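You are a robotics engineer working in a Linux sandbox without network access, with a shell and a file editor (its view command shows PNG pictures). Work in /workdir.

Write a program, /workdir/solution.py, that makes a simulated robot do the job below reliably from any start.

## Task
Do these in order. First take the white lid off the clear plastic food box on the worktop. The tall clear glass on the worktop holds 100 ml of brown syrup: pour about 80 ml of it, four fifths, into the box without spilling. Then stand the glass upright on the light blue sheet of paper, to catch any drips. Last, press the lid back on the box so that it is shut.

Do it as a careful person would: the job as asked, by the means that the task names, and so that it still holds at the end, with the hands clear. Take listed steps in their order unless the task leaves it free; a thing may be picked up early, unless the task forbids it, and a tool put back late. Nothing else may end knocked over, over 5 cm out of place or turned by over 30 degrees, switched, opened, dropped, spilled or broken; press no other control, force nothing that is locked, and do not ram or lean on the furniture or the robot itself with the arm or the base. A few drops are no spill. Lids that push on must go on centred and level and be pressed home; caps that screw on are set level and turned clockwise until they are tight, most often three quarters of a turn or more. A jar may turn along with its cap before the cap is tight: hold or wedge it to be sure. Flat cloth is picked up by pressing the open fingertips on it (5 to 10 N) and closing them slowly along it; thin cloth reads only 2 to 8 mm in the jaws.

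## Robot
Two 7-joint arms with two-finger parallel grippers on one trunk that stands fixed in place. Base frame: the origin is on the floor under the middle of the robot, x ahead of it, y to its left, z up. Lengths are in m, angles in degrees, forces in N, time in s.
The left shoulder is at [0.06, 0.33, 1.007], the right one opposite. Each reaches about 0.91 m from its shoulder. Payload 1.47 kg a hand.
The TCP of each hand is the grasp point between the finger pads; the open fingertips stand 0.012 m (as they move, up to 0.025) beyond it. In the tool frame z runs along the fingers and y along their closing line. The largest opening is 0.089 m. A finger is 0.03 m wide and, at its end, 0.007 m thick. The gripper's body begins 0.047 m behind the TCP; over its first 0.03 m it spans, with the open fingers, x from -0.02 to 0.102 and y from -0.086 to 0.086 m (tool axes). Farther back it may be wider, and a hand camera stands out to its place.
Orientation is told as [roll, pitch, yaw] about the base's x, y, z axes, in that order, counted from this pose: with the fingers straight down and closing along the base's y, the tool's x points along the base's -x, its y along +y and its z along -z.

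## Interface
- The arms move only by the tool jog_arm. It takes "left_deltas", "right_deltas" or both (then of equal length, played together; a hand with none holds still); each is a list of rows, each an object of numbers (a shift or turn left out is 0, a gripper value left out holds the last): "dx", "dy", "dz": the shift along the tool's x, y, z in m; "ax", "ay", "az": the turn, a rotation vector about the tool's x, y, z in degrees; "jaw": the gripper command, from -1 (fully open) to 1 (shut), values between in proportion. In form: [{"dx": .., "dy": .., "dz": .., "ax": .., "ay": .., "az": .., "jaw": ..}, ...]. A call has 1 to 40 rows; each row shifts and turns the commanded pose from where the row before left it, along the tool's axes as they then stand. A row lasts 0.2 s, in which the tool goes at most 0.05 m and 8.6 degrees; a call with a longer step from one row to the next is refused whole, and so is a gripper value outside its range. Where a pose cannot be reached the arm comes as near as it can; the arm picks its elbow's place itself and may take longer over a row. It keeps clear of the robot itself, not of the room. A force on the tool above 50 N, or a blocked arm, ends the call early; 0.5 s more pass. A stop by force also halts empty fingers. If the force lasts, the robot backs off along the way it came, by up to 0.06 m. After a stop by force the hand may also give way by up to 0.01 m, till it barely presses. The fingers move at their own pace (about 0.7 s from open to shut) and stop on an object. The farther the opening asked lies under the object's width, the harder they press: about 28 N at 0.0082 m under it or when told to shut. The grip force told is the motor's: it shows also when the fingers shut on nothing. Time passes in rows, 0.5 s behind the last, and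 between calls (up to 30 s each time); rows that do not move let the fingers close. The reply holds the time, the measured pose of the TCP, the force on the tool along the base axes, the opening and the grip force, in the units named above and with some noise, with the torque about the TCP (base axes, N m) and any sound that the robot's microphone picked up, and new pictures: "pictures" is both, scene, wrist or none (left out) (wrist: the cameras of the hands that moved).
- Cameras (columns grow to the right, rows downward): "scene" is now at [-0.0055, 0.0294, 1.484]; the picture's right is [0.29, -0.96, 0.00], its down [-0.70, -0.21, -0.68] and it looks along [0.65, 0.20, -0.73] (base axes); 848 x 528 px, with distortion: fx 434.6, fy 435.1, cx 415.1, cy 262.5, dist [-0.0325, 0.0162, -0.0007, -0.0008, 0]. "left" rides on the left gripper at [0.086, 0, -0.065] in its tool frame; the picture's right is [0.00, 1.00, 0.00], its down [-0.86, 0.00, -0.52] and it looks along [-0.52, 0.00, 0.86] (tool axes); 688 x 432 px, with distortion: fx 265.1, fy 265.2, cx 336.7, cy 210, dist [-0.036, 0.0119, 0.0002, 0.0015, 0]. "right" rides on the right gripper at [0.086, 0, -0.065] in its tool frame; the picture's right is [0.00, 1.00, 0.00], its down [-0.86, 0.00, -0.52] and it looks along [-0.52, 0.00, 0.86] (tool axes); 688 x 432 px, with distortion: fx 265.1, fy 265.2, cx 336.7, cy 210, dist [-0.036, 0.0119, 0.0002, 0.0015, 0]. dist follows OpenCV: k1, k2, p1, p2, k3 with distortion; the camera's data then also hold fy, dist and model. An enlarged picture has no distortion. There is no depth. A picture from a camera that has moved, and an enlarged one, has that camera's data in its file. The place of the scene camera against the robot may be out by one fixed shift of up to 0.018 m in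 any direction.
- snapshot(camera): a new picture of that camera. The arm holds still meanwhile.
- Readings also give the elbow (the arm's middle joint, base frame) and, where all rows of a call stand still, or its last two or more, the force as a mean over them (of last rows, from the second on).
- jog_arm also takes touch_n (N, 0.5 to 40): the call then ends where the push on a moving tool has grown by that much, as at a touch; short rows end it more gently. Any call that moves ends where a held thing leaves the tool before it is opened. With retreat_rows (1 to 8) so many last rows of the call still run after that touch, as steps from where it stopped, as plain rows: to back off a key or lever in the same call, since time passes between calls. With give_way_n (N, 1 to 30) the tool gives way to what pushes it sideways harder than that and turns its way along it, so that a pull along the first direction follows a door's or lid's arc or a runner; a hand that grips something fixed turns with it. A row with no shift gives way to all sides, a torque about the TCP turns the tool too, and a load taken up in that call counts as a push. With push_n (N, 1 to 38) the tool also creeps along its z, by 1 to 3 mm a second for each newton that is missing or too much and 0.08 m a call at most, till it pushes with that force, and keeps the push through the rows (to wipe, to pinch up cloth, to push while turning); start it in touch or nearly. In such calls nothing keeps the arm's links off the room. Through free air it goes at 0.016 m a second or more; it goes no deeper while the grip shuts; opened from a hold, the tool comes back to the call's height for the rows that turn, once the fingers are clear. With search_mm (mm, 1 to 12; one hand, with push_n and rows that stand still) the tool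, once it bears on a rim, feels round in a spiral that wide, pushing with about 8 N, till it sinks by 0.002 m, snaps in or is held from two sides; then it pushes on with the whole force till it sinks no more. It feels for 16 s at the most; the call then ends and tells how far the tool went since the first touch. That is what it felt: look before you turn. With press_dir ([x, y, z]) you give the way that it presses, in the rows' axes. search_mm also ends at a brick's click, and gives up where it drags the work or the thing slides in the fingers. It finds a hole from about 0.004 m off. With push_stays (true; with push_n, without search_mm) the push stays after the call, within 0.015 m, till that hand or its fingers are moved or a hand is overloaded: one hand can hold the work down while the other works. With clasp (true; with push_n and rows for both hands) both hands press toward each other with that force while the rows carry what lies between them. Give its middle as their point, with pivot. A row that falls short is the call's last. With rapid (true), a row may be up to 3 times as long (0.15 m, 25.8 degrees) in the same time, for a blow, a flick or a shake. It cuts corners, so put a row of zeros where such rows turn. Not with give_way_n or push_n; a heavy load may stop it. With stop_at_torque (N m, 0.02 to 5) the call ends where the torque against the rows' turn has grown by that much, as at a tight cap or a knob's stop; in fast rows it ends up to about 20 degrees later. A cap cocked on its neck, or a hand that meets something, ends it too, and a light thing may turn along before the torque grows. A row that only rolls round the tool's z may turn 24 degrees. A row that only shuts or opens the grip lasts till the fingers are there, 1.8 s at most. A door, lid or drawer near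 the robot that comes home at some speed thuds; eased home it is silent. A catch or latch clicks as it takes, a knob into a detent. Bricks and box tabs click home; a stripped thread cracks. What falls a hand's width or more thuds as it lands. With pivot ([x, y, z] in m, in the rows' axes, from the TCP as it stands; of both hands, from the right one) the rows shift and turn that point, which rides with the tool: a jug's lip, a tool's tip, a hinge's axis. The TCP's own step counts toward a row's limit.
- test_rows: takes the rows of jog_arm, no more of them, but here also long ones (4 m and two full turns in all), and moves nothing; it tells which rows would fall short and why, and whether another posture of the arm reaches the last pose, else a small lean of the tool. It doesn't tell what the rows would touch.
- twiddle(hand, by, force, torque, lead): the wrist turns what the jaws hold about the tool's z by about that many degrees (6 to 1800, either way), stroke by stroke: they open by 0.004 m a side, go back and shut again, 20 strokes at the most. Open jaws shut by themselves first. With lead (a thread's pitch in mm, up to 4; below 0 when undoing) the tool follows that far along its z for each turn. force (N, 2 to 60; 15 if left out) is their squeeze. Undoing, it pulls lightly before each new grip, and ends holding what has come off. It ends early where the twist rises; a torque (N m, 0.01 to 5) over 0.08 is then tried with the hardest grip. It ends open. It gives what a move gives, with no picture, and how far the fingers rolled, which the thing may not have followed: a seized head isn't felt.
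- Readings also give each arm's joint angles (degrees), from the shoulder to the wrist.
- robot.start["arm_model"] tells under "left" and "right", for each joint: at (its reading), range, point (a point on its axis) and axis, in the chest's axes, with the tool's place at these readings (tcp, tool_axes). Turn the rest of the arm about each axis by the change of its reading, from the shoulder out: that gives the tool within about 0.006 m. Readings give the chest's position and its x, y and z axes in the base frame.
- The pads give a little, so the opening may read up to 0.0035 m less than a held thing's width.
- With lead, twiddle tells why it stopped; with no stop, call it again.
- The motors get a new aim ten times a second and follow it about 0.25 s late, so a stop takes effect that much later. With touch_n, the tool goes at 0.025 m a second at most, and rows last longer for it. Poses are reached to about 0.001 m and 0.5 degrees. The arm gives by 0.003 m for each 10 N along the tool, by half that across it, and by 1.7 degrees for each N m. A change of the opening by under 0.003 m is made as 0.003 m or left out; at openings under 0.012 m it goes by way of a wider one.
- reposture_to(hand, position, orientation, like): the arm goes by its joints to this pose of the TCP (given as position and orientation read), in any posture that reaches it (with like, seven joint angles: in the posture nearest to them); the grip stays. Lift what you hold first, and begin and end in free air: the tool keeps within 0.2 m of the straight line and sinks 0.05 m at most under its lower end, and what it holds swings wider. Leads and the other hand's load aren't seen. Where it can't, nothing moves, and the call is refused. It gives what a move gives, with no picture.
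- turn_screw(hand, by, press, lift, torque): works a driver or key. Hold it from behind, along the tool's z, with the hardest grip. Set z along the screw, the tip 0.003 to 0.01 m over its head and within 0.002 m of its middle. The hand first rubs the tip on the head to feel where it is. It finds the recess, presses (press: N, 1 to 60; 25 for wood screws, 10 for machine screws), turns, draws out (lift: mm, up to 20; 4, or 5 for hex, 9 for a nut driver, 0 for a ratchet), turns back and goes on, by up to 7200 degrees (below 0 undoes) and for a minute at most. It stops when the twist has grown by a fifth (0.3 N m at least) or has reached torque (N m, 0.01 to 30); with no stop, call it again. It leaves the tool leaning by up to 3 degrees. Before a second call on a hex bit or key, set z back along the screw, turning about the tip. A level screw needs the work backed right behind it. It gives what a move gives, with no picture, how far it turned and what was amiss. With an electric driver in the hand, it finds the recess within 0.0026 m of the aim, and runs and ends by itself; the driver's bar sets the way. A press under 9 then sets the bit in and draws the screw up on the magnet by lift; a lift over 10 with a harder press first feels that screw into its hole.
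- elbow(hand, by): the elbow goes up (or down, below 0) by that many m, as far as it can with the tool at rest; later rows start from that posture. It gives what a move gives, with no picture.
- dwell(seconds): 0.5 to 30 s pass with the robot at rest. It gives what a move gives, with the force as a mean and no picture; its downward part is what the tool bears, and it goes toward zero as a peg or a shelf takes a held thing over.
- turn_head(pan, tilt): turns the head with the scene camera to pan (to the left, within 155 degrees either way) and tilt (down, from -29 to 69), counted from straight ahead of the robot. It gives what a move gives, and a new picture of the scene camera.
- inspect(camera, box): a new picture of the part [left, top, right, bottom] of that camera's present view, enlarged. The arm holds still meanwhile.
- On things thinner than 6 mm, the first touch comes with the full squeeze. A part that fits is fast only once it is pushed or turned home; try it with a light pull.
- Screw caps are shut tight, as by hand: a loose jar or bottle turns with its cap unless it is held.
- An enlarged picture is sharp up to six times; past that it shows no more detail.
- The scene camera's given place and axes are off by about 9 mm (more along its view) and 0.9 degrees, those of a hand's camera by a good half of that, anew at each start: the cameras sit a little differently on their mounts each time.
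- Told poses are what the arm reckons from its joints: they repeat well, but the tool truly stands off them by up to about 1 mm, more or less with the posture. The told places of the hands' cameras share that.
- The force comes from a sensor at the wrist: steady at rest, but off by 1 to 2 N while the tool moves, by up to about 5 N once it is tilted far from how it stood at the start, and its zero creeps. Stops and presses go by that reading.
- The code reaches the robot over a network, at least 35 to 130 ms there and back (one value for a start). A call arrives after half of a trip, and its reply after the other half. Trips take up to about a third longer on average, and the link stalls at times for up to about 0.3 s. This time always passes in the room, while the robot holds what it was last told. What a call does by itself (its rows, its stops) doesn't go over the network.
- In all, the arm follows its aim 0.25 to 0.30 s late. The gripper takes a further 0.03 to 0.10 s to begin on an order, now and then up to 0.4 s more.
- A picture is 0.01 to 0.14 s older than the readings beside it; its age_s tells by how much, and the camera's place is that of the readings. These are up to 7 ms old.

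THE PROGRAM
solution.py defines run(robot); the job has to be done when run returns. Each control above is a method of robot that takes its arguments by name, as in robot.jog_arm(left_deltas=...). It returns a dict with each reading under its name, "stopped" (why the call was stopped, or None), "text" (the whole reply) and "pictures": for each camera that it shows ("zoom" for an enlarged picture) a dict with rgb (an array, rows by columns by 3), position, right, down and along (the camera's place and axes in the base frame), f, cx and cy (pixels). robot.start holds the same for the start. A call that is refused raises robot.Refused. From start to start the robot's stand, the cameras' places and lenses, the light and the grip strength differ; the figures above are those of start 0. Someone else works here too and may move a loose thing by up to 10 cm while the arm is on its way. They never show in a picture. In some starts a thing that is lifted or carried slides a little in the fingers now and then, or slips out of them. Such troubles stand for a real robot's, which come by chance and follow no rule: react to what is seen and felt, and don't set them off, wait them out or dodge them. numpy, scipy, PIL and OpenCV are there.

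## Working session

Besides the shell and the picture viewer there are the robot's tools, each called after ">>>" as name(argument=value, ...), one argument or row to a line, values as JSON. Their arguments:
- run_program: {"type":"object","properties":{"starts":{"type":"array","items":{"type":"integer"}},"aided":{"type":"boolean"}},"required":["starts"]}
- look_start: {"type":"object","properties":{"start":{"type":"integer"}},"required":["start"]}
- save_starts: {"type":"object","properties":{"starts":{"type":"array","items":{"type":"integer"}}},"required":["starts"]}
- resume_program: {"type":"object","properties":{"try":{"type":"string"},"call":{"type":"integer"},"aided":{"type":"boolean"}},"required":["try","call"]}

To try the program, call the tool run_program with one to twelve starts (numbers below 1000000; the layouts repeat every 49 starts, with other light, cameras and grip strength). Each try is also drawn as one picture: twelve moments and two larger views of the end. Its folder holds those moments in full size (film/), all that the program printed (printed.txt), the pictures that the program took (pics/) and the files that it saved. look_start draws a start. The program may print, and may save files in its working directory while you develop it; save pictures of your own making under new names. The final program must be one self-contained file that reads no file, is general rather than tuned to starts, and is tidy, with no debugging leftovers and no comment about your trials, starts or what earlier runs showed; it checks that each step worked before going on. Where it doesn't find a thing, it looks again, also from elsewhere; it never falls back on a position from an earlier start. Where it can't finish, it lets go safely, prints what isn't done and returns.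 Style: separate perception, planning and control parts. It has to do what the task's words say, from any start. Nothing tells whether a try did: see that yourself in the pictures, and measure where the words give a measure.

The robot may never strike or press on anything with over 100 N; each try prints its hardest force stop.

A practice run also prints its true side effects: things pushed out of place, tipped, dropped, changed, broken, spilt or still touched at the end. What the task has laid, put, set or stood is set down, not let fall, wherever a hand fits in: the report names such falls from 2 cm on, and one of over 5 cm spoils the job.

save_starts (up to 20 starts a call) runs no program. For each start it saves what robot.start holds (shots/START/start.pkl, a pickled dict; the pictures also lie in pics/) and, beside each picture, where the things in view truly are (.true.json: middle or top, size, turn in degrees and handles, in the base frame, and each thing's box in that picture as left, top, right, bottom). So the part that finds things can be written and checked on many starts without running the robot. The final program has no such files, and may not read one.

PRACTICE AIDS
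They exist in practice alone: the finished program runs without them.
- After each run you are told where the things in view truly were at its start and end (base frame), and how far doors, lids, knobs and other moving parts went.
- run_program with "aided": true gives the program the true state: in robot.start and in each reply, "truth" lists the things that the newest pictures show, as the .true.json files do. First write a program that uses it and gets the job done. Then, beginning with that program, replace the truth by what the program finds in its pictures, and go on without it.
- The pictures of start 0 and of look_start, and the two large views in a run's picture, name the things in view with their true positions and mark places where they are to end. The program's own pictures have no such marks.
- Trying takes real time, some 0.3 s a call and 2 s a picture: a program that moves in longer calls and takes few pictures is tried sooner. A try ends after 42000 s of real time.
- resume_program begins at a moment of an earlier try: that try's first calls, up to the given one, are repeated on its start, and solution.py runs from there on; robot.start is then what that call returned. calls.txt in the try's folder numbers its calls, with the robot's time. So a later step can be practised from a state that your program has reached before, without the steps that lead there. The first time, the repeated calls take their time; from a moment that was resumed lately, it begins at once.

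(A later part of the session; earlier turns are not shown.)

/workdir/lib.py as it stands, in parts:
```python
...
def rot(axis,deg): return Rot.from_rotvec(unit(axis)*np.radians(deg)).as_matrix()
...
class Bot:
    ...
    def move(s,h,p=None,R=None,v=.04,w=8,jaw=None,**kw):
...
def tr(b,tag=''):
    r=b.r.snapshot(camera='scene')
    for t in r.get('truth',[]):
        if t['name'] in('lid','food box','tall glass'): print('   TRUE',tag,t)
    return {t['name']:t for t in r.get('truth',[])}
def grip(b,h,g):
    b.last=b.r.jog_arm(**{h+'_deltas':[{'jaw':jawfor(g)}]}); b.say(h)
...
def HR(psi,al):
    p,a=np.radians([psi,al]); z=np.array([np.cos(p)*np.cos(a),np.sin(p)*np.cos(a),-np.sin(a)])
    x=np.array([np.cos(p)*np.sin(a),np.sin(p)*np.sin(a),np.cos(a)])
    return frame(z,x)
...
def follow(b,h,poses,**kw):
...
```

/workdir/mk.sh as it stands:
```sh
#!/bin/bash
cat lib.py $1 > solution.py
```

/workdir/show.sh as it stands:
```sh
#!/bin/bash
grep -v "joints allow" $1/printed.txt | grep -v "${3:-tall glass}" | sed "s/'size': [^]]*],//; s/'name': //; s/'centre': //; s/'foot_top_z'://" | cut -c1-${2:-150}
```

```bash
cd /workdir && head -22 runs/018*/calls.txt | tr '\n' ';'; cat > e13.py <<'EOF'
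def run(robot):
    b=Bot(robot); b.say=lambda *a:None
    p0=b.p['left'].copy()
    for ax in (0,1):
        for d in list(np.arange(0,3.1,.5))+list(np.arange(2.5,-3.1,-.5))+[-1.5,0]:
            p=p0.copy(); p[ax]+=d/1000
            b.move('left',p)
            r=robot.dwell(seconds=.5)
            print(ax,d,'dl',np.round((r['left_position']-p0)*1000,1),'FL',r['left_force'],r['left_wrist_torque'],'FR',r['right_force'],r['right_position'])
EOF
./mk.sh e13.py
```

```text
1 1.2 s turn_head;2 3.6 s reposture_to;3 5.0 s jog_arm;4 7.4 s jog_arm;5 9.1 s jog_arm;6 11.4 s reposture_to;7 12.4 s jog_arm;8 14.0 s jog_arm;9 16.6 s jog_arm;10 18.1 s jog_arm;11 18.2 s snapshot;12 21.4 s jog_arm;13 21.4 s snapshot;14 22.4 s jog_arm;15 24.8 s jog_arm;16 27.4 s jog_arm;17 27.5 s snapshot;18 28.5 s jog_arm;19 29.9 s jog_arm;20 31.1 s jog_arm;21 31.1 s snapshot;22 32.2 s jog_arm;
```

>>> resume_program(
  try="018_start4",
  call=15,
  aided=true,
)

```text
start 4: the program ran to its end; ended at 103 s after 84 calls; force stops 0; side effects: food box is still touched; food box/cap is still touched; picture: runs/019_start4/film.png
truly, at the start (base frame, m): food box middle [0.465, 0.1, 0.944], turned -90.0 degrees; tall glass middle [0.62, -0.12, 0.989], turned -90.0 degrees; craft paper middle [0.785, -0.12, 0.914], its own corners [[0.713, -0.058, 0.914], [0.705, -0.172, 0.916], [0.857, -0.182, 0.914], [0.864, -0.069, 0.914]], 100% lying open; lid middle [0.465, 0.1, 0.973], turned -90.0 degrees
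truly, at the end (base frame, m): food box middle [0.464, 0.101, 0.944], turned -90.0 degrees; tall glass middle [0.62, -0.12, 0.989], turned -90.0 degrees; craft paper middle [0.785, -0.12, 0.914], its own corners [[0.713, -0.058, 0.914], [0.705, -0.172, 0.916], [0.857, -0.182, 0.914], [0.864, -0.069, 0.914]], 100% lying open; lid middle [0.465, 0.101, 0.976], turned -90.0 degrees; middle cupboard drawer middle [0.693, 0.0, 0.79], slid to 0.0 (shut 0.0, open 0.575); note paper middle [0.785, 0.05, 0.914], its own corners [[0.711, 0.094, 0.914], [0.72, -0.006, 0.916], [0.859, 0.006, 0.914], [0.85, 0.106, 0.914]], 100% lying open; crayon middle [0.692, -0.26, 0.918], turned -78.0 degrees; crayon middle [0.75, -0.255, 0.918], turned -69.0 degrees; top left drawer unit drawer middle [0.693, 0.5, 0.789], slid to 0.0 (shut 0.0, open 0.575); yarn tassel middle [0.773, 0.476, 0.917]; glue stick middle [0.855, 0.347, 0.957], turned -142.0 degrees; glue middle [0.855, 0.347, 0.984], slid to 0.008 (shut 0.0, open 0.02); glue stick knob middle [0.854, 0.347, 0.92], turned to 720.0 degrees (shut 0.0, open 1800.0); yarn tassel middle [0.772, 0.495, 0.917]; yarn tassel middle [0.774, 0.506, 0.916]; yarn tassel middle [0.774, 0.518, 0.916]
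truly, parts that move: middle cupboard drawer slides from 0 (shut) to 575 (open) mm: 0 at the start, 0 to 0 on the way, 0 at the end; glue slides from 0 (shut) to 20 (open) mm: 8 at the start, 8 to 8 on the way, 8 at the end; top left drawer unit drawer slides from 0 (shut) to 575 (open) mm: 0 at the start, 0 to 0 on the way, 0 at the end; glue stick knob turns from 0 (shut) to 1800 (open) degrees: 720 at the start, 720 to 720 on the way, 720 at the end
.0384, 0.9413]
0 0 dl [ 0.  -0.2  0.4] FL [-0.4, 0.2, -0.7] [0.0, -0.01, -0.03] FR [-0.4, 1.2, 1.3] [0.4647, 0.0388, 0.9413]
1 0.0 dl [ 0.  -0.2  0.4] FL [-0.3, 0.0, -0.7] [0.0, 0.0, -0.03] FR [-0.3, 1.2, 1.3] [0.4647, 0.0388, 0.9413]
1 0.5 dl [ 0.  -0.2  0.4] FL [-0.2, 0.2, -0.6] [0.0, 0.0, -0.03] FR [-0.3, 1.2, 1.4] [0.4647, 0.0388, 0.9413]
1 1.0 dl [-0.2  0.8  0.2] FL [-0.1, -0.3, -0.5] [0.02, 0.0, -0.01] FR [-0.3, 1.6, 1.4] [0.4645, 0.0389, 0.9416]
1 1.5 dl [-0.2  0.8  0.2] FL [-0.1, -0.3, -0.5] [0.02, 0.0, -0.02] FR [-0.5, 1.7, 1.4] [0.4645, 0.0389, 0.9416]
1 2.0 dl [-0.6  1.4  0. ] FL [-0.3, -1.4, -0.3] [0.06, -0.02, -0.01] FR [-0.7, 2.9, 1.7] [0.4644, 0.0393, 0.9416]
1 2.5 dl [-0.6  1.4  0. ] FL [-0.2, -1.4, -0.6] [0.03, 0.0, -0.02] FR [-0.9, 2.9, 1.7] [0.4644, 0.0393, 0.9416]
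1 3.0 dl [-0.7  1.7 -0.3] FL [0.0, -2.5, -0.3] [0.06, -0.01, 0.02] FR [-0.6, 3.7, 1.8] [0.4644, 0.0396, 0.9415]
1 2.5 dl [-0.7  1.7 -0.3] FL [0.0, -2.5, -0.3] [0.06, -0.01, 0.03] FR [-0.6, 3.8, 1.4] [0.4645, 0.0396, 0.9415]
1 2.0 dl [-0.7  1.4 -0.4] FL [0.1, -1.2, -0.4] [0.04, 0.0, -0.01] FR [-0.6, 3.1, 1.4] [0.4645, 0.0394, 0.9415]
1 1.5 dl [-0.7  1.3 -0.4] FL [0.0, -1.2, -0.5] [0.04, 0.0, -0.01] FR [-0.5, 2.8, 1.9] [0.4645, 0.0393, 0.9415]
1 1.0 dl [-0.3  0.8 -0.3] FL [-0.2, -0.1, -0.6] [0.0, -0.02, 0.01] FR [-0.5, 1.5, 1.4] [0.4646, 0.0387, 0.9414]
1 0.5 dl [-0.3  0.8 -0.3] FL [-0.2, 0.0, -0.6] [-0.01, -0.01, 0.01] FR [-0.4, 1.5, 1.4] [0.4646, 0.0387, 0.9414]
1 0.0 dl [-0.1 -0.2 -0.5] FL [-0.3, 0.5, -0.6] [-0.01, -0.01, -0.01] FR [-0.3, 1.1, 1.2] [0.4646, 0.0386, 0.9414]
1 -0.5 dl [-0.1 -0.2 -0.5] FL [-0.3, 0.7, -0.7] [-0.03, -0.02, -0.02] FR [-0.4, 1.0, 1.2] [0.4646, 0.0386, 0.9414]
1 -1.0 dl [-0.1 -0.7 -0.5] FL [-0.4, 1.7, -0.5] [-0.04, -0.02, -0.01] FR [-0.3, -0.2, 0.9] [0.4647, 0.0382, 0.9414]
1 -1.5 dl [ 0.1 -1.  -0.5] FL [-0.3, 2.5, -0.5] [-0.03, 0.0, -0.06] FR [-0.2, -1.0, 0.9] [0.4645, 0.0379, 0.9415]
1 -2.0 dl [ 0.1 -1.1 -0.4] FL [-0.5, 2.6, -0.6] [-0.03, -0.02, -0.05] FR [-0.3, -1.2, 0.8] [0.4646, 0.0378, 0.9415]
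1 -2.5 dl [ 0.1 -1.1 -0.4] FL [-0.4, 2.6, -0.6] [-0.04, -0.01, -0.05] FR [-0.2, -1.2, 0.9] [0.4646, 0.0378, 0.9415]
1 -3.0 dl [ 0.3 -1.6 -0.2] FL [-0.6, 3.5, -0.5] [-0.03, -0.01, -0.08] FR [-0.2, -2.0, 0.9] [0.4649, 0.0373, 0.9413]
1 -1.5 dl [ 0.2 -1.  -0.2] FL [-0.6, 2.4, -0.8] [-0.03, -0.02, -0.06] FR [0.0, -1.1, 0.7] [0.4646, 0.0382, 0.9413]
1 0 dl [-0.1  0.1 -0.2] FL [-0.3, 0.3, -0.7] [-0.01, -0.01, -0.03] FR [-0.4, 1.3, 1.1] [0.4645, 0.0389, 0.9415]
```

```bash
cd /workdir; cat runs/019*/printed.txt
```

```text
0 0.0 dl [-0.1 -0.1 -0.1] FL [0.1, 0.5, -0.1] [-0.05, 0.01, -0.05] FR [-0.8, 0.9, 1.6] [0.4644, 0.0386, 0.9415]
0 0.5 dl [ 0.  -0.2 -0.1] FL [0.1, 0.4, -0.3] [-0.05, 0.01, -0.05] FR [-0.8, 0.9, 1.4] [0.4644, 0.0386, 0.9415]
0 1.0 dl [ 0.8  0.1 -0.1] FL [-0.5, 0.3, -0.4] [-0.04, 0.0, -0.07] FR [0.4, 0.6, 1.1] [0.4648, 0.0385, 0.9415]
0 1.5 dl [ 1.6  0.  -0.1] FL [-1.9, 0.1, -0.2] [-0.02, -0.04, -0.12] FR [1.0, 0.8, 1.0] [0.4649, 0.0389, 0.9416]
0 2.0 dl [ 1.6  0.1 -0.1] FL [-2.0, 0.2, -0.4] [-0.03, -0.05, -0.11] FR [1.3, 0.8, 1.1] [0.4649, 0.0389, 0.9416]
0 2.5 dl [ 2.2  0.  -0.1] FL [-2.9, 0.3, -0.2] [-0.05, -0.04, -0.29] FR [2.5, 1.2, 1.0] [0.4651, 0.0388, 0.9416]
0 3.0 dl [ 2.2  0.  -0.2] FL [-2.9, 0.7, -0.1] [-0.01, -0.04, -0.36] FR [2.0, 0.7, 1.3] [0.4651, 0.0388, 0.9416]
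0 2.5 dl [ 2.2  0.  -0.2] FL [-2.9, 0.2, -0.3] [-0.02, -0.04, -0.29] FR [2.6, 1.1, 0.9] [0.465, 0.0388, 0.9416]
0 2.0 dl [ 1.7  0.  -0.2] FL [-2.4, 0.1, -0.5] [-0.03, -0.04, -0.25] FR [1.6, 0.7, 1.2] [0.4649, 0.0388, 0.9416]
0 1.5 dl [ 1.3  0.1 -0.3] FL [-1.8, 0.3, -0.5] [-0.01, -0.04, -0.19] FR [1.2, 0.7, 1.2] [0.4648, 0.0389, 0.9416]
0 1.0 dl [ 1.   0.1 -0.3] FL [-1.4, 0.2, -0.5] [-0.02, -0.02, -0.15] FR [0.6, 0.7, 1.2] [0.4647, 0.0389, 0.9416]
0 0.5 dl [ 1.   0.1 -0.3] FL [-1.4, 0.3, -0.5] [0.0, -0.03, -0.13] FR [0.6, 0.7, 1.0] [0.4647, 0.0389, 0.9416]
0 0.0 dl [-0.2  0.  -0.5] FL [-0.1, 0.6, -0.6] [-0.03, 0.0, -0.04] FR [-0.8, 1.0, 1.0] [0.4645, 0.0388, 0.9414]
0 -0.5 dl [-0.2  0.  -0.5] FL [-0.2, 0.5, -0.5] [-0.01, -0.02, 0.0] FR [-0.9, 1.1, 1.0] [0.4645, 0.0388, 0.9414]
0 -1.0 dl [-0.9  0.2 -0.6] FL [0.4, 0.5, -0.5] [-0.02, 0.0, -0.01] FR [-1.3, 1.1, 1.0] [0.4644, 0.0388, 0.9414]
0 -1.5 dl [-0.9  0.2 -0.6] FL [0.4, 0.4, -0.5] [-0.01, -0.01, 0.01] FR [-1.1, 1.2, 1.0] [0.4644, 0.0388, 0.9414]
0 -2.0 dl [-1.9  0.4  0.3] FL [1.5, 0.5, -0.5] [-0.01, 0.02, 0.06] FR [-2.0, 0.9, 0.9] [0.4642, 0.0388, 0.9414]
0 -2.5 dl [-1.9  0.4  0.3] FL [1.4, 0.5, -0.6] [-0.01, 0.02, 0.09] FR [-2.0, 0.8, 0.9] [0.4643, 0.0388, 0.9414]
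0 -3.0 dl [-2.3  0.3  0.7] FL [2.2, 0.2, -0.6] [0.01, 0.03, 0.15] FR [-2.8, 0.9, 0.8] [0.4641, 0.0389, 0.9414]
0 -1.5 dl [-1.  -0.1  0.4] FL [0.7, 1.5, -0.9] [-0.04, 0.01, 0.03] FR [-1.1, -0.2, 1.0] [0.4646, 0.0384, 0.9413]
0 0 dl [ 0.  -0.2  0.4] FL [-0.4, 0.2, -0.7] [0.0, -0.01, -0.03] FR [-0.4, 1.2, 1.3] [0.4647, 0.0388, 0.9413]
1 0.0 dl [ 0.  -0.2  0.4] FL [-0.3, 0.0, -0.7] [0.0, 0.0, -0.03] FR [-0.3, 1.2, 1.3] [0.4647, 0.0388, 0.9413]
1 0.5 dl [ 0.  -0.2  0.4] FL [-0.2, 0.2, -0.6] [0.0, 0.0, -0.03] FR [-0.3, 1.2, 1.4] [0.4647, 0.0388, 0.9413]
1 1.0 dl [-0.2  0.8  0.2] FL [-0.1, -0.3, -0.5] [0.02, 0.0, -0.01] FR [-0.3, 1.6, 1.4] [0.4645, 0.0389, 0.9416]
1 1.5 dl [-0.2  0.8  0.2] FL [-0.1, -0.3, -0.5] [0.02, 0.0, -0.02] FR [-0.5, 1.7, 1.4] [0.4645, 0.0389, 0.9416]
1 2.0 dl [-0.6  1.4  0. ] FL [-0.3, -1.4, -0.3] [0.06, -0.02, -0.01] FR [-0.7, 2.9, 1.7] [0.4644, 0.0393, 0.9416]
1 2.5 dl [-0.6  1.4  0. ] FL [-0.2, -1.4, -0.6] [0.03, 0.0, -0.02] FR [-0.9, 2.9, 1.7] [0.4644, 0.0393, 0.9416]
1 3.0 dl [-0.7  1.7 -0.3] FL [0.0, -2.5, -0.3] [0.06, -0.01, 0.02] FR [-0.6, 3.7, 1.8] [0.4644, 0.0396, 0.9415]
1 2.5 dl [-0.7  1.7 -0.3] FL [0.0, -2.5, -0.3] [0.06, -0.01, 0.03] FR [-0.6, 3.8, 1.4] [0.4645, 0.0396, 0.9415]
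1 2.0 dl [-0.7  1.4 -0.4] FL [0.1, -1.2, -0.4] [0.04, 0.0, -0.01] FR [-0.6, 3.1, 1.4] [0.4645, 0.0394, 0.9415]
1 1.5 dl [-0.7  1.3 -0.4] FL [0.0, -1.2, -0.5] [0.04, 0.0, -0.01] FR [-0.5, 2.8, 1.9] [0.4645, 0.0393, 0.9415]
1 1.0 dl [-0.3  0.8 -0.3] FL [-0.2, -0.1, -0.6] [0.0, -0.02, 0.01] FR [-0.5, 1.5, 1.4] [0.4646, 0.0387, 0.9414]
1 0.5 dl [-0.3  0.8 -0.3] FL [-0.2, 0.0, -0.6] [-0.01, -0.01, 0.01] FR [-0.4, 1.5, 1.4] [0.4646, 0.0387, 0.9414]
1 0.0 dl [-0.1 -0.2 -0.5] FL [-0.3, 0.5, -0.6] [-0.01, -0.01, -0.01] FR [-0.3, 1.1, 1.2] [0.4646, 0.0386, 0.9414]
1 -0.5 dl [-0.1 -0.2 -0.5] FL [-0.3, 0.7, -0.7] [-0.03, -0.02, -0.02] FR [-0.4, 1.0, 1.2] [0.4646, 0.0386, 0.9414]
1 -1.0 dl [-0.1 -0.7 -0.5] FL [-0.4, 1.7, -0.5] [-0.04, -0.02, -0.01] FR [-0.3, -0.2, 0.9] [0.4647, 0.0382, 0.9414]
1 -1.5 dl [ 0.1 -1.  -0.5] FL [-0.3, 2.5, -0.5] [-0.03, 0.0, -0.06] FR [-0.2, -1.0, 0.9] [0.4645, 0.0379, 0.9415]
1 -2.0 dl [ 0.1 -1.1 -0.4] FL [-0.5, 2.6, -0.6] [-0.03, -0.02, -0.05] FR [-0.3, -1.2, 0.8] [0.4646, 0.0378, 0.9415]
1 -2.5 dl [ 0.1 -1.1 -0.4] FL [-0.4, 2.6, -0.6] [-0.04, -0.01, -0.05] FR [-0.2, -1.2, 0.9] [0.4646, 0.0378, 0.9415]
1 -3.0 dl [ 0.3 -1.6 -0.2] FL [-0.6, 3.5, -0.5] [-0.03, -0.01, -0.08] FR [-0.2, -2.0, 0.9] [0.4649, 0.0373, 0.9413]
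1 -1.5 dl [ 0.2 -1.  -0.2] FL [-0.6, 2.4, -0.8] [-0.03, -0.02, -0.06] FR [0.0, -1.1, 0.7] [0.4646, 0.0382, 0.9413]
1 0 dl [-0.1  0.1 -0.2] FL [-0.3, 0.3, -0.7] [-0.01, -0.01, -0.03] FR [-0.4, 1.3, 1.1] [0.4645, 0.0389, 0.9415]
```

```bash
cd /workdir && cat > e14.py <<'EOF'
def run(robot):
    b=Bot(robot)
    R1=HR(-90,27)
    Ct=R1.T@(np.array([.4645-.0453,.1+.0813,.965])-np.array([.4649,.2051,.9588]))
    for k,(dx,dy,dz,yaw) in enumerate([(0,0,0,0),(.002,0,0,0),(-.002,.001,0,0),(0,0,0,1),(0,0,0,-1),(.003,-.001,0,0),(0,0,.002,0),(0,0,-.002,0),(-.003,0,0,0)]):
        T=tr(b); B=np.array(T['food box']['centre']); yaw+=T['food box']['yaw']+90
        if T['lid']['tilt']>3: return
        print('OFFSET',dx,dy,dz,yaw)
        Q=rot([0,0,1],yaw)
        def put(ox,oy,d,pitch,roll):
            R=Q@rot([1,0,0],-pitch)@rot([0,1,0],-roll)@R1
            C=np.array([B[0]+dx,B[1]+dy,.975+dz])+Q@np.array([-.045+ox/1e3,.081+oy/1e3,-d/1e3])
            return C-R@Ct,R
        W=np.array([(-4,10,-20,9,7),(-4,10,7.5,9,7),(-4,-2,7.5,9,7),(-4,-6,7.5,-.7,7),(2,-6.5,7.5,-.7,7),(6,-7,7.5,-.5,0)])
        b.move('left',*put(*W[0]),v=.03)
        for a,c,n in zip(W[:-1],W[1:],(5,4,8,3,6)):
            follow(b,'left',[put(*(a+(c-a)*(i+1)/n)) for i in range(n)])
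        T=tr(b)
        if T['lid']['tilt']>2: return
        if k<8: b.move('left',b.p['left']+[0,0,.028],v=.005)
    grip(b,'left',.064)
    tr(b)
    b.move('left',b.p['left']+[0,.05,0],v=.02)
    b.move('left',b.p['left']+[0,.05,.08],v=.03)
    tr(b)
EOF
./mk.sh e14.py
```

```text
(no output)
```

>>> resume_program(
  try="018_start4",
  call=21,
  aided=true,
)

```text
start 4: the program ran to its end; ended at 118 s after 71 calls; force stops 0; side effects: food box was pushed out of place; food box/cap is still touched; picture: runs/020_start4/film.png
truly, at the start (base frame, m): food box middle [0.465, 0.1, 0.944], turned -90.0 degrees; tall glass middle [0.62, -0.12, 0.989], turned -90.0 degrees; craft paper middle [0.785, -0.12, 0.914], its own corners [[0.713, -0.058, 0.914], [0.705, -0.172, 0.916], [0.857, -0.182, 0.914], [0.864, -0.069, 0.914]], 100% lying open; lid middle [0.465, 0.1, 0.973], turned -90.0 degrees
truly, at the end (base frame, m): food box middle [0.516, 0.061, 0.944], turned -90.0 degrees; tall glass middle [0.62, -0.12, 0.989], turned -90.0 degrees; craft paper middle [0.785, -0.12, 0.914], its own corners [[0.713, -0.058, 0.914], [0.705, -0.172, 0.916], [0.857, -0.182, 0.914], [0.864, -0.069, 0.914]], 100% lying open; lid middle [0.516, 0.062, 0.978], turned -90.0 degrees; middle cupboard drawer middle [0.693, 0.0, 0.79], slid to 0.0 (shut 0.0, open 0.575); note paper middle [0.785, 0.05, 0.914], its own corners [[0.711, 0.094, 0.914], [0.72, -0.006, 0.916], [0.859, 0.006, 0.914], [0.85, 0.106, 0.914]], 100% lying open; crayon middle [0.75, -0.255, 0.918], turned -69.0 degrees; glue stick middle [0.855, 0.347, 0.957], turned -142.0 degrees; glue middle [0.855, 0.347, 0.984], slid to 0.008 (shut 0.0, open 0.02); glue stick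 knob middle [0.854, 0.347, 0.92], turned to 720.0 degrees (shut 0.0, open 1800.0); crayon middle [0.808, -0.25, 0.918], turned -104.0 degrees; top left drawer unit drawer middle [0.693, 0.5, 0.789], slid to 0.0 (shut 0.0, open 0.575); crayon middle [0.788, -0.36, 0.918], turned -96.0 degrees; paper strip middle [0.915, 0.015, 0.914], its own corners [[0.903, 0.091, 0.914], [0.895, -0.059, 0.916], [0.928, -0.061, 0.915], [0.935, 0.089, 0.914]], 100% lying open; paper offcut middle [0.903, -0.108, 0.914], its own corners [[0.878, -0.093, 0.914], [0.917, -0.132, 0.916], [0.923, -0.127, 0.915], [0.894, -0.08, 0.914]], 100% lying open
truly, parts that move: middle cupboard drawer slides from 0 (shut) to 575 (open) mm: 0 at the start, 0 to 0 on the way, 0 at the end; top left drawer unit drawer slides from 0 (shut) to 575 (open) mm: 0 at the start, 0 to 0 on the way, 0 at the end; glue slides from 0 (shut) to 20 (open) mm: 8 at the start, 8 to 8 on the way, 8 at the end; glue stick knob turns from 0 (shut) to 1800 (open) degrees: 720 at the start, 720 to 720 on the way, 720 at the end
065, 0.944], 'size': [0.162, 0.09, 0.061], 'yaw': -90.0, 'tilt': 0, 'foot_top_z': [0.914, 0.975]}
   TRUE  {'name': 'tall glass', 'centre': [0.62, -0.12, 0.989], 'size': [0.064, 0.062, 0.15], 'yaw': -90.0, 'tilt': 0, 'foot_top_z': [0.914, 1.064]}
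   TRUE  {'name': 'lid', 'centre': [0.51, 0.065, 1.006], 'size': [0.17, 0.098, 0.017], 'yaw': -90.0, 'tilt': 1, 'foot_top_z': [0.997, 1.016]}
OFFSET 0 0 -0.002 0.0
t=110.1 left pos [0.507, 0.1818, 0.988] ('err', [-0.1, 2.4, -0.7]) ori [-22.4, 70.4, 69.8] F [0.1, -0.1, -0.4] T [0.05, 0.0, -0.02] gap 0.05 27.9 J [-11.9, 5.9, 2.0, 127.6, 72.3, 82.1, -141.0] stop None
    ["left joints allow a turn about the tool's z of: [30.0, -310.0]"]
t=111.7 left pos [0.5065, 0.182, 0.9604] ('err', [-0.6, 2.6, -0.8]) ori [-22.2, 70.4, 70.1] F [0.1, 0.3, -0.5] T [0.0, 0.01, -0.03] gap 0.05 27.0 J [-11.8, 8.9, 2.1, 128.2, 72.9, 80.7, -144.4] stop None
    ["left joints allow a turn about the tool's z of: [30.0, -320.0]"]
t=113.2 left pos [0.506, 0.1695, 0.9604] ('err', [-1.1, 2.1, -0.8]) ori [-22.2, 70.4, 70.0] F [-0.1, 0.0, -0.3] T [0.03, 0.0, 0.0] gap 0.05 28.0 J [-10.8, 8.5, 3.0, 128.9, 74.1, 79.4, -144.2] stop None
    ["left joints allow a turn about the tool's z of: [30.0, -320.0]"]
t=115.4 left pos [0.5068, 0.1661, 0.9639] ('err', [-0.3, 2.3, -1.3]) ori [-15.2, 61.1, 76.6] F [-0.2, -0.2, -0.4] T [0.04, -0.02, 0.02] gap 0.05 27.8 J [-8.3, 3.7, 4.2, 128.9, 68.3, 71.7, -137.3] stop None
    ["left joints allow a turn about the tool's z of: [30.0, -310.0]"]
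t=116.6 left pos [0.5128, 0.1654, 0.9641] ('err', [-0.3, 2.1, -1.1]) ori [-15.2, 61.2, 76.6] F [-0.2, 0.0, -0.5] T [0.01, -0.01, -0.02] gap 0.05 27.3 J [-8.2, 4.7, 4.2, 127.6, 68.3, 71.7, -137.1] stop None
    ["left joints allow a turn about the tool's z of: [30.0, -310.0]"]
t=118.4 left pos [0.5156, 0.1655, 0.9594] ('err', [-1.1, 2.6, -0.1]) ori [-0.7, 62.4, 89.2] F [0.0, 0.0, -0.3] T [-0.02, 0.0, -0.01] gap 0.05 27.9 J [-8.3, 8.0, 4.0, 124.2, 65.8, 74.5, -130.3] stop None
    ["left joints allow a turn about the tool's z of: [40.0, -300.0]"]
   TRUE  {'name': 'food box', 'centre': [0.516, 0.061, 0.944], 'size': [0.162, 0.09, 0.061], 'yaw': -90.0, 'tilt': 0, 'foot_top_z': [0.914, 0.975]}
   TRUE  {'name': 'tall glass', 'centre': [0.62, -0.12, 0.989], 'size': [0.064, 0.062, 0.15], 'yaw': -90.0, 'tilt': 0, 'foot_top_z': [0.914, 1.064]}
   TRUE  {'name': 'lid', 'centre': [0.516, 0.062, 0.978], 'size': [0.17, 0.098, 0.017], 'yaw': -90.0, 'tilt': 3, 'foot_top_z': [0.965, 0.991]}
```

```bash
cd /workdir; ./show.sh runs/020* 200 | sed -E 's/pos \[[^]]*\] \(.err., //; s/gap.*//; s/ori \[[^]]*\]//'
```

```text
   TRUE  {'food box', [0.464, 0.101, 0.944],  'yaw': -90.0, 'tilt': 0,  [0.914, 0.975]}
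   TRUE  {'lid', [0.465, 0.1, 1.012],  'yaw': -90.0, 'tilt': 1,  [1.003, 1.021]}
OFFSET 0 0 0 0.0
t=32.2 left [0.2, 1.3, -0.1])  F [0.2, -0.1, -0.6] T [0.0, 0.0, -0.04] 
t=33.8 left [-0.1, 0.5, 0.0])  F [0.2, 0.0, -0.5] T [0.02, 0.0, -0.04] 
t=35.2 left [-1.0, -0.0, -0.5])  F [0.2, 0.1, -0.7] T [-0.02, 0.0, -0.04] 
t=37.4 left [-0.2, 0.8, -0.1])  F [0.0, 0.1, -0.4] T [-0.05, -0.01, -0.04] 
t=38.6 left [0.1, -0.2, -0.3])  F [-0.2, 0.3, -0.4] T [0.01, -0.02, 0.01] 
t=40.4 left [-0.1, 0.4, -0.6])  F [-0.4, 0.2, -0.4] T [0.01, -0.01, -0.03] 
   TRUE  {'food box', [0.47, 0.095, 0.944],  'yaw': -90.0, 'tilt': 0,  [0.914, 0.975]}
   TRUE  {'lid', [0.47, 0.095, 0.976],  'yaw': -90.0, 'tilt': 0,  [0.967, 0.985]}
t=42.3 left [-0.3, 0.7, -0.3])  F [-0.2, 0.1, -0.3] T [0.03, -0.02, 0.02] 
   TRUE  {'food box', [0.47, 0.094, 0.944],  'yaw': -90.0, 'tilt': 0,  [0.914, 0.975]}
   TRUE  {'lid', [0.47, 0.095, 1.004],  'yaw': -90.0, 'tilt': 0,  [0.995, 1.013]}
OFFSET 0.002 0 0 0.0
t=43.3 left [0.2, 1.3, 0.0])  F [-0.2, -0.2, -0.6] T [0.0, -0.02, 0.0] 
t=44.9 left [-0.8, 1.0, -0.8])  F [-0.2, 0.2, -0.5] T [0.0, -0.02, 0.02] 
t=46.3 left [-0.7, 1.2, -0.5])  F [-0.1, 0.2, -0.5] T [-0.01, -0.01, 0.01] 
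t=48.5 left [-0.0, 1.3, -0.1])  F [0.1, 0.3, 0.0] T [-0.16, -0.01, -0.02] 
t=49.7 left [-0.4, 1.0, -0.7])  F [-0.2, 0.2, -0.7] T [-0.01, -0.01, -0.05] 
t=51.5 left [-0.3, 0.8, -0.7])  F [-0.2, 0.2, -0.4] T [0.01, -0.02, -0.03] 
   TRUE  {'food box', [0.478, 0.088, 0.944],  'yaw': -90.0, 'tilt': 0,  [0.914, 0.975]}
   TRUE  {'lid', [0.478, 0.088, 0.976],  'yaw': -90.0, 'tilt': 0,  [0.967, 0.985]}
t=53.3 left [-0.6, 1.4, -0.1])  F [0.0, 0.1, -0.6] T [-0.01, -0.01, -0.01] 
   TRUE  {'food box', [0.478, 0.088, 0.944],  'yaw': -90.0, 'tilt': 0,  [0.914, 0.975]}
   TRUE  {'lid', [0.478, 0.089, 1.004],  'yaw': -90.0, 'tilt': 0,  [0.995, 1.014]}
OFFSET -0.002 0.001 0 0.0
t=54.4 left [0.3, 0.9, -0.3])  F [0.0, 0.0, -0.8] T [-0.05, -0.02, -0.02] 
t=56.0 left [-0.4, 1.0, -1.0])  F [-0.3, -0.1, -0.7] T [-0.01, -0.02, 0.03] 
t=57.4 left [-0.7, 0.4, -0.4])  F [-0.1, 0.3, -0.7] T [-0.03, -0.02, 0.01] 
t=59.6 left [-0.3, 0.9, -0.8])  F [0.3, 0.1, -0.3] T [0.02, 0.0, -0.03] 
t=60.8 left [0.1, 0.8, -0.6])  F [-0.2, 0.1, -0.7] T [-0.01, -0.01, -0.01] 
t=62.6 left [0.1, 1.7, -0.4])  F [-0.3, -0.1, -0.7] T [-0.01, -0.03, 0.03] 
   TRUE  {'food box', [0.482, 0.084, 0.944],  'yaw': -90.0, 'tilt': 0,  [0.914, 0.975]}
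   TRUE  {'lid', [0.482, 0.084, 0.977],  'yaw': -90.0, 'tilt': 1,  [0.967, 0.986]}
t=64.4 left [-0.6, 1.3, -0.5])  F [0.1, -0.1, -0.5] T [0.02, 0.0, -0.04] 
   TRUE  {'food box', [0.482, 0.084, 0.944],  'yaw': -90.0, 'tilt': 0,  [0.914, 0.975]}
   TRUE  {'lid', [0.482, 0.083, 1.004],  'yaw': -90.0, 'tilt': 1,  [0.995, 1.014]}
OFFSET 0 0 0 1.0
t=65.5 left [-0.4, 1.3, 0.4])  F [0.0, -0.2, -1.0] T [-0.06, -0.02, -0.01] 
t=67.1 left [-0.7, 1.0, -0.8])  F [0.1, 0.2, -0.1] T [-0.05, 0.01, -0.06] 
t=68.5 left [-0.4, 1.3, -1.0])  F [-0.1, 0.3, -0.2] T [-0.02, -0.02, 0.04] 
t=70.7 left [-0.4, 2.0, -0.0])  F [0.4, 0.5, 0.9] T [-0.27, 0.05, 0.03] 
t=71.9 left [-0.7, 1.4, -0.6])  F [-0.3, 0.0, -0.2] T [-0.04, -0.01, -0.02] 
t=73.7 left [-0.3, 1.4, -0.2])  F [0.2, -0.1, -0.4] T [0.03, 0.01, -0.03] 
   TRUE  {'food box', [0.489, 0.079, 0.944],  'yaw': -89.0, 'tilt': 0,  [0.914, 0.975]}
   TRUE  {'lid', [0.489, 0.079, 0.976],  'yaw': -89.0, 'tilt': 0,  [0.967, 0.985]}
t=75.5 left [-0.4, 1.8, -0.6])  F [0.1, 0.0, -0.5] T [0.01, 0.01, -0.03] 
   TRUE  {'food box', [0.489, 0.079, 0.944],  'yaw': -89.0, 'tilt': 0,  [0.914, 0.975]}
   TRUE  {'lid', [0.489, 0.079, 1.004],  'yaw': -89.0, 'tilt': 0,  [0.995, 1.013]}
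OFFSET 0 0 0 0.0
t=76.6 left [-0.4, 2.0, -0.2])  F [0.2, 0.0, -0.7] T [-0.03, 0.01, -0.04] 
t=78.2 left [-0.1, 1.7, -0.8])  F [0.0, 0.1, -0.5] T [0.01, -0.01, -0.01] 
t=79.6 left [-0.4, 1.3, -1.0])  F [-0.1, 0.1, -0.6] T [-0.06, -0.02, -0.01] 
t=81.8 left [-0.5, 1.8, -1.0])  F [0.3, 0.2, -0.6] T [-0.02, 0.01, -0.05] 
t=83.0 left [-0.2, 1.2, -0.7])  F [-0.2, 0.1, -0.4] T [0.01, -0.01, -0.01] 
t=84.8 left [-1.0, 1.4, -0.4])  F [-0.3, 0.0, -0.5] T [0.01, -0.02, 0.03] 
   TRUE  {'food box', [0.495, 0.074, 0.944],  'yaw': -90.0, 'tilt': 0,  [0.914, 0.975]}
   TRUE  {'lid', [0.495, 0.074, 0.976],  'yaw': -90.0, 'tilt': 1,  [0.967, 0.986]}
t=86.6 left [-0.6, 1.9, -0.3])  F [0.0, 0.0, -0.7] T [-0.02, 0.0, -0.02] 
   TRUE  {'food box', [0.495, 0.074, 0.944],  'yaw': -90.0, 'tilt': 0,  [0.914, 0.975]}
   TRUE  {'lid', [0.496, 0.075, 1.004],  'yaw': -90.0, 'tilt': 1,  [0.995, 1.014]}
OFFSET 0.003 -0.001 0 0.0
t=87.7 left [-0.9, 2.3, -0.2])  F [-0.2, -0.3, -0.7] T [0.0, -0.02, 0.02] 
t=89.3 left [-1.3, 1.9, -0.8])  F [-0.2, -0.2, -0.7] T [-0.02, -0.02, 0.03] 
t=90.7 left [-1.2, 1.4, -0.6])  F [-0.1, 0.2, -0.9] T [-0.05, -0.01, 0.0] 
t=93.0 left [-0.4, 1.8, -0.2])  F [0.0, 0.1, -0.4] T [0.02, -0.01, -0.01] 
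t=94.2 left [-0.6, 2.0, -0.2])  F [-0.1, 0.2, -0.4] T [0.01, -0.01, 0.0] 
t=96.0 left [-0.8, 2.5, -0.2])  F [-0.1, 0.2, -0.3] T [0.01, 0.0, 0.01] 
   TRUE  {'food box', [0.504, 0.069, 0.944],  'yaw': -90.0, 'tilt': 0,  [0.914, 0.975]}
   TRUE  {'lid', [0.504, 0.069, 0.976],  'yaw': -90.0, 'tilt': 1,  [0.967, 0.986]}
t=97.8 left [-1.0, 1.9, -0.0])  F [-0.2, 0.2, -0.6] T [-0.01, -0.02, 0.01] 
   TRUE  {'food box', [0.504, 0.069, 0.944],  'yaw': -90.0, 'tilt': 0,  [0.914, 0.975]}
   TRUE  {'lid', [0.504, 0.069, 1.005],  'yaw': -90.0, 'tilt': 1,  [0.995, 1.014]}
OFFSET 0 0 0.002 0.0
t=98.9 left [-0.7, 2.0, -0.4])  F [-0.5, -0.1, -0.4] T [0.01, -0.02, 0.04] 
t=100.5 left [-1.2, 1.8, -1.0])  F [0.1, 0.0, -0.6] T [0.0, 0.0, -0.02] 
t=101.9 left [-1.4, 2.0, -1.0])  F [0.1, 0.0, -0.7] T [-0.02, 0.0, -0.02] 
t=104.1 left [-0.5, 2.8, -0.6])  F [-0.2, 0.0, -0.5] T [0.02, -0.02, 0.01] 
t=105.3 left [-0.4, 2.2, -0.8])  F [-0.2, -0.1, -0.5] T [0.02, -0.01, -0.01] 
t=107.1 left [0.1, 2.5, -0.1])  F [-0.3, 0.3, -0.5] T [-0.01, 0.0, -0.01] 
   TRUE  {'food box', [0.51, 0.065, 0.944],  'yaw': -90.0, 'tilt': 0,  [0.914, 0.975]}
   TRUE  {'lid', [0.511, 0.065, 0.979],  'yaw': -90.0, 'tilt': 1,  [0.969, 0.988]}
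t=109.0 left [-0.8, 2.2, -0.6])  F [0.0, 0.2, -0.5] T [-0.01, 0.0, -0.01] 
   TRUE  {'food box', [0.51, 0.065, 0.944],  'yaw': -90.0, 'tilt': 0,  [0.914, 0.975]}
   TRUE  {'lid', [0.51, 0.065, 1.006],  'yaw': -90.0, 'tilt': 1,  [0.997, 1.016]}
OFFSET 0 0 -0.002 0.0
t=110.1 left [-0.1, 2.4, -0.7])  F [0.1, -0.1, -0.4] T [0.05, 0.0, -0.02] 
t=111.7 left [-0.6, 2.6, -0.8])  F [0.1, 0.3, -0.5] T [0.0, 0.01, -0.03] 
t=113.2 left [-1.1, 2.1, -0.8])  F [-0.1, 0.0, -0.3] T [0.03, 0.0, 0.0] 
t=115.4 left [-0.3, 2.3, -1.3])  F [-0.2, -0.2, -0.4] T [0.04, -0.02, 0.02] 
t=116.6 left [-0.3, 2.1, -1.1])  F [-0.2, 0.0, -0.5] T [0.01, -0.01, -0.02] 
t=118.4 left [-1.1, 2.6, -0.1])  F [0.0, 0.0, -0.3] T [-0.02, 0.0, -0.01] 
   TRUE  {'food box', [0.516, 0.061, 0.944],  'yaw': -90.0, 'tilt': 0,  [0.914, 0.975]}
   TRUE  {'lid', [0.516, 0.062, 0.978],  'yaw': -90.0, 'tilt': 3,  [0.965, 0.991]}
```

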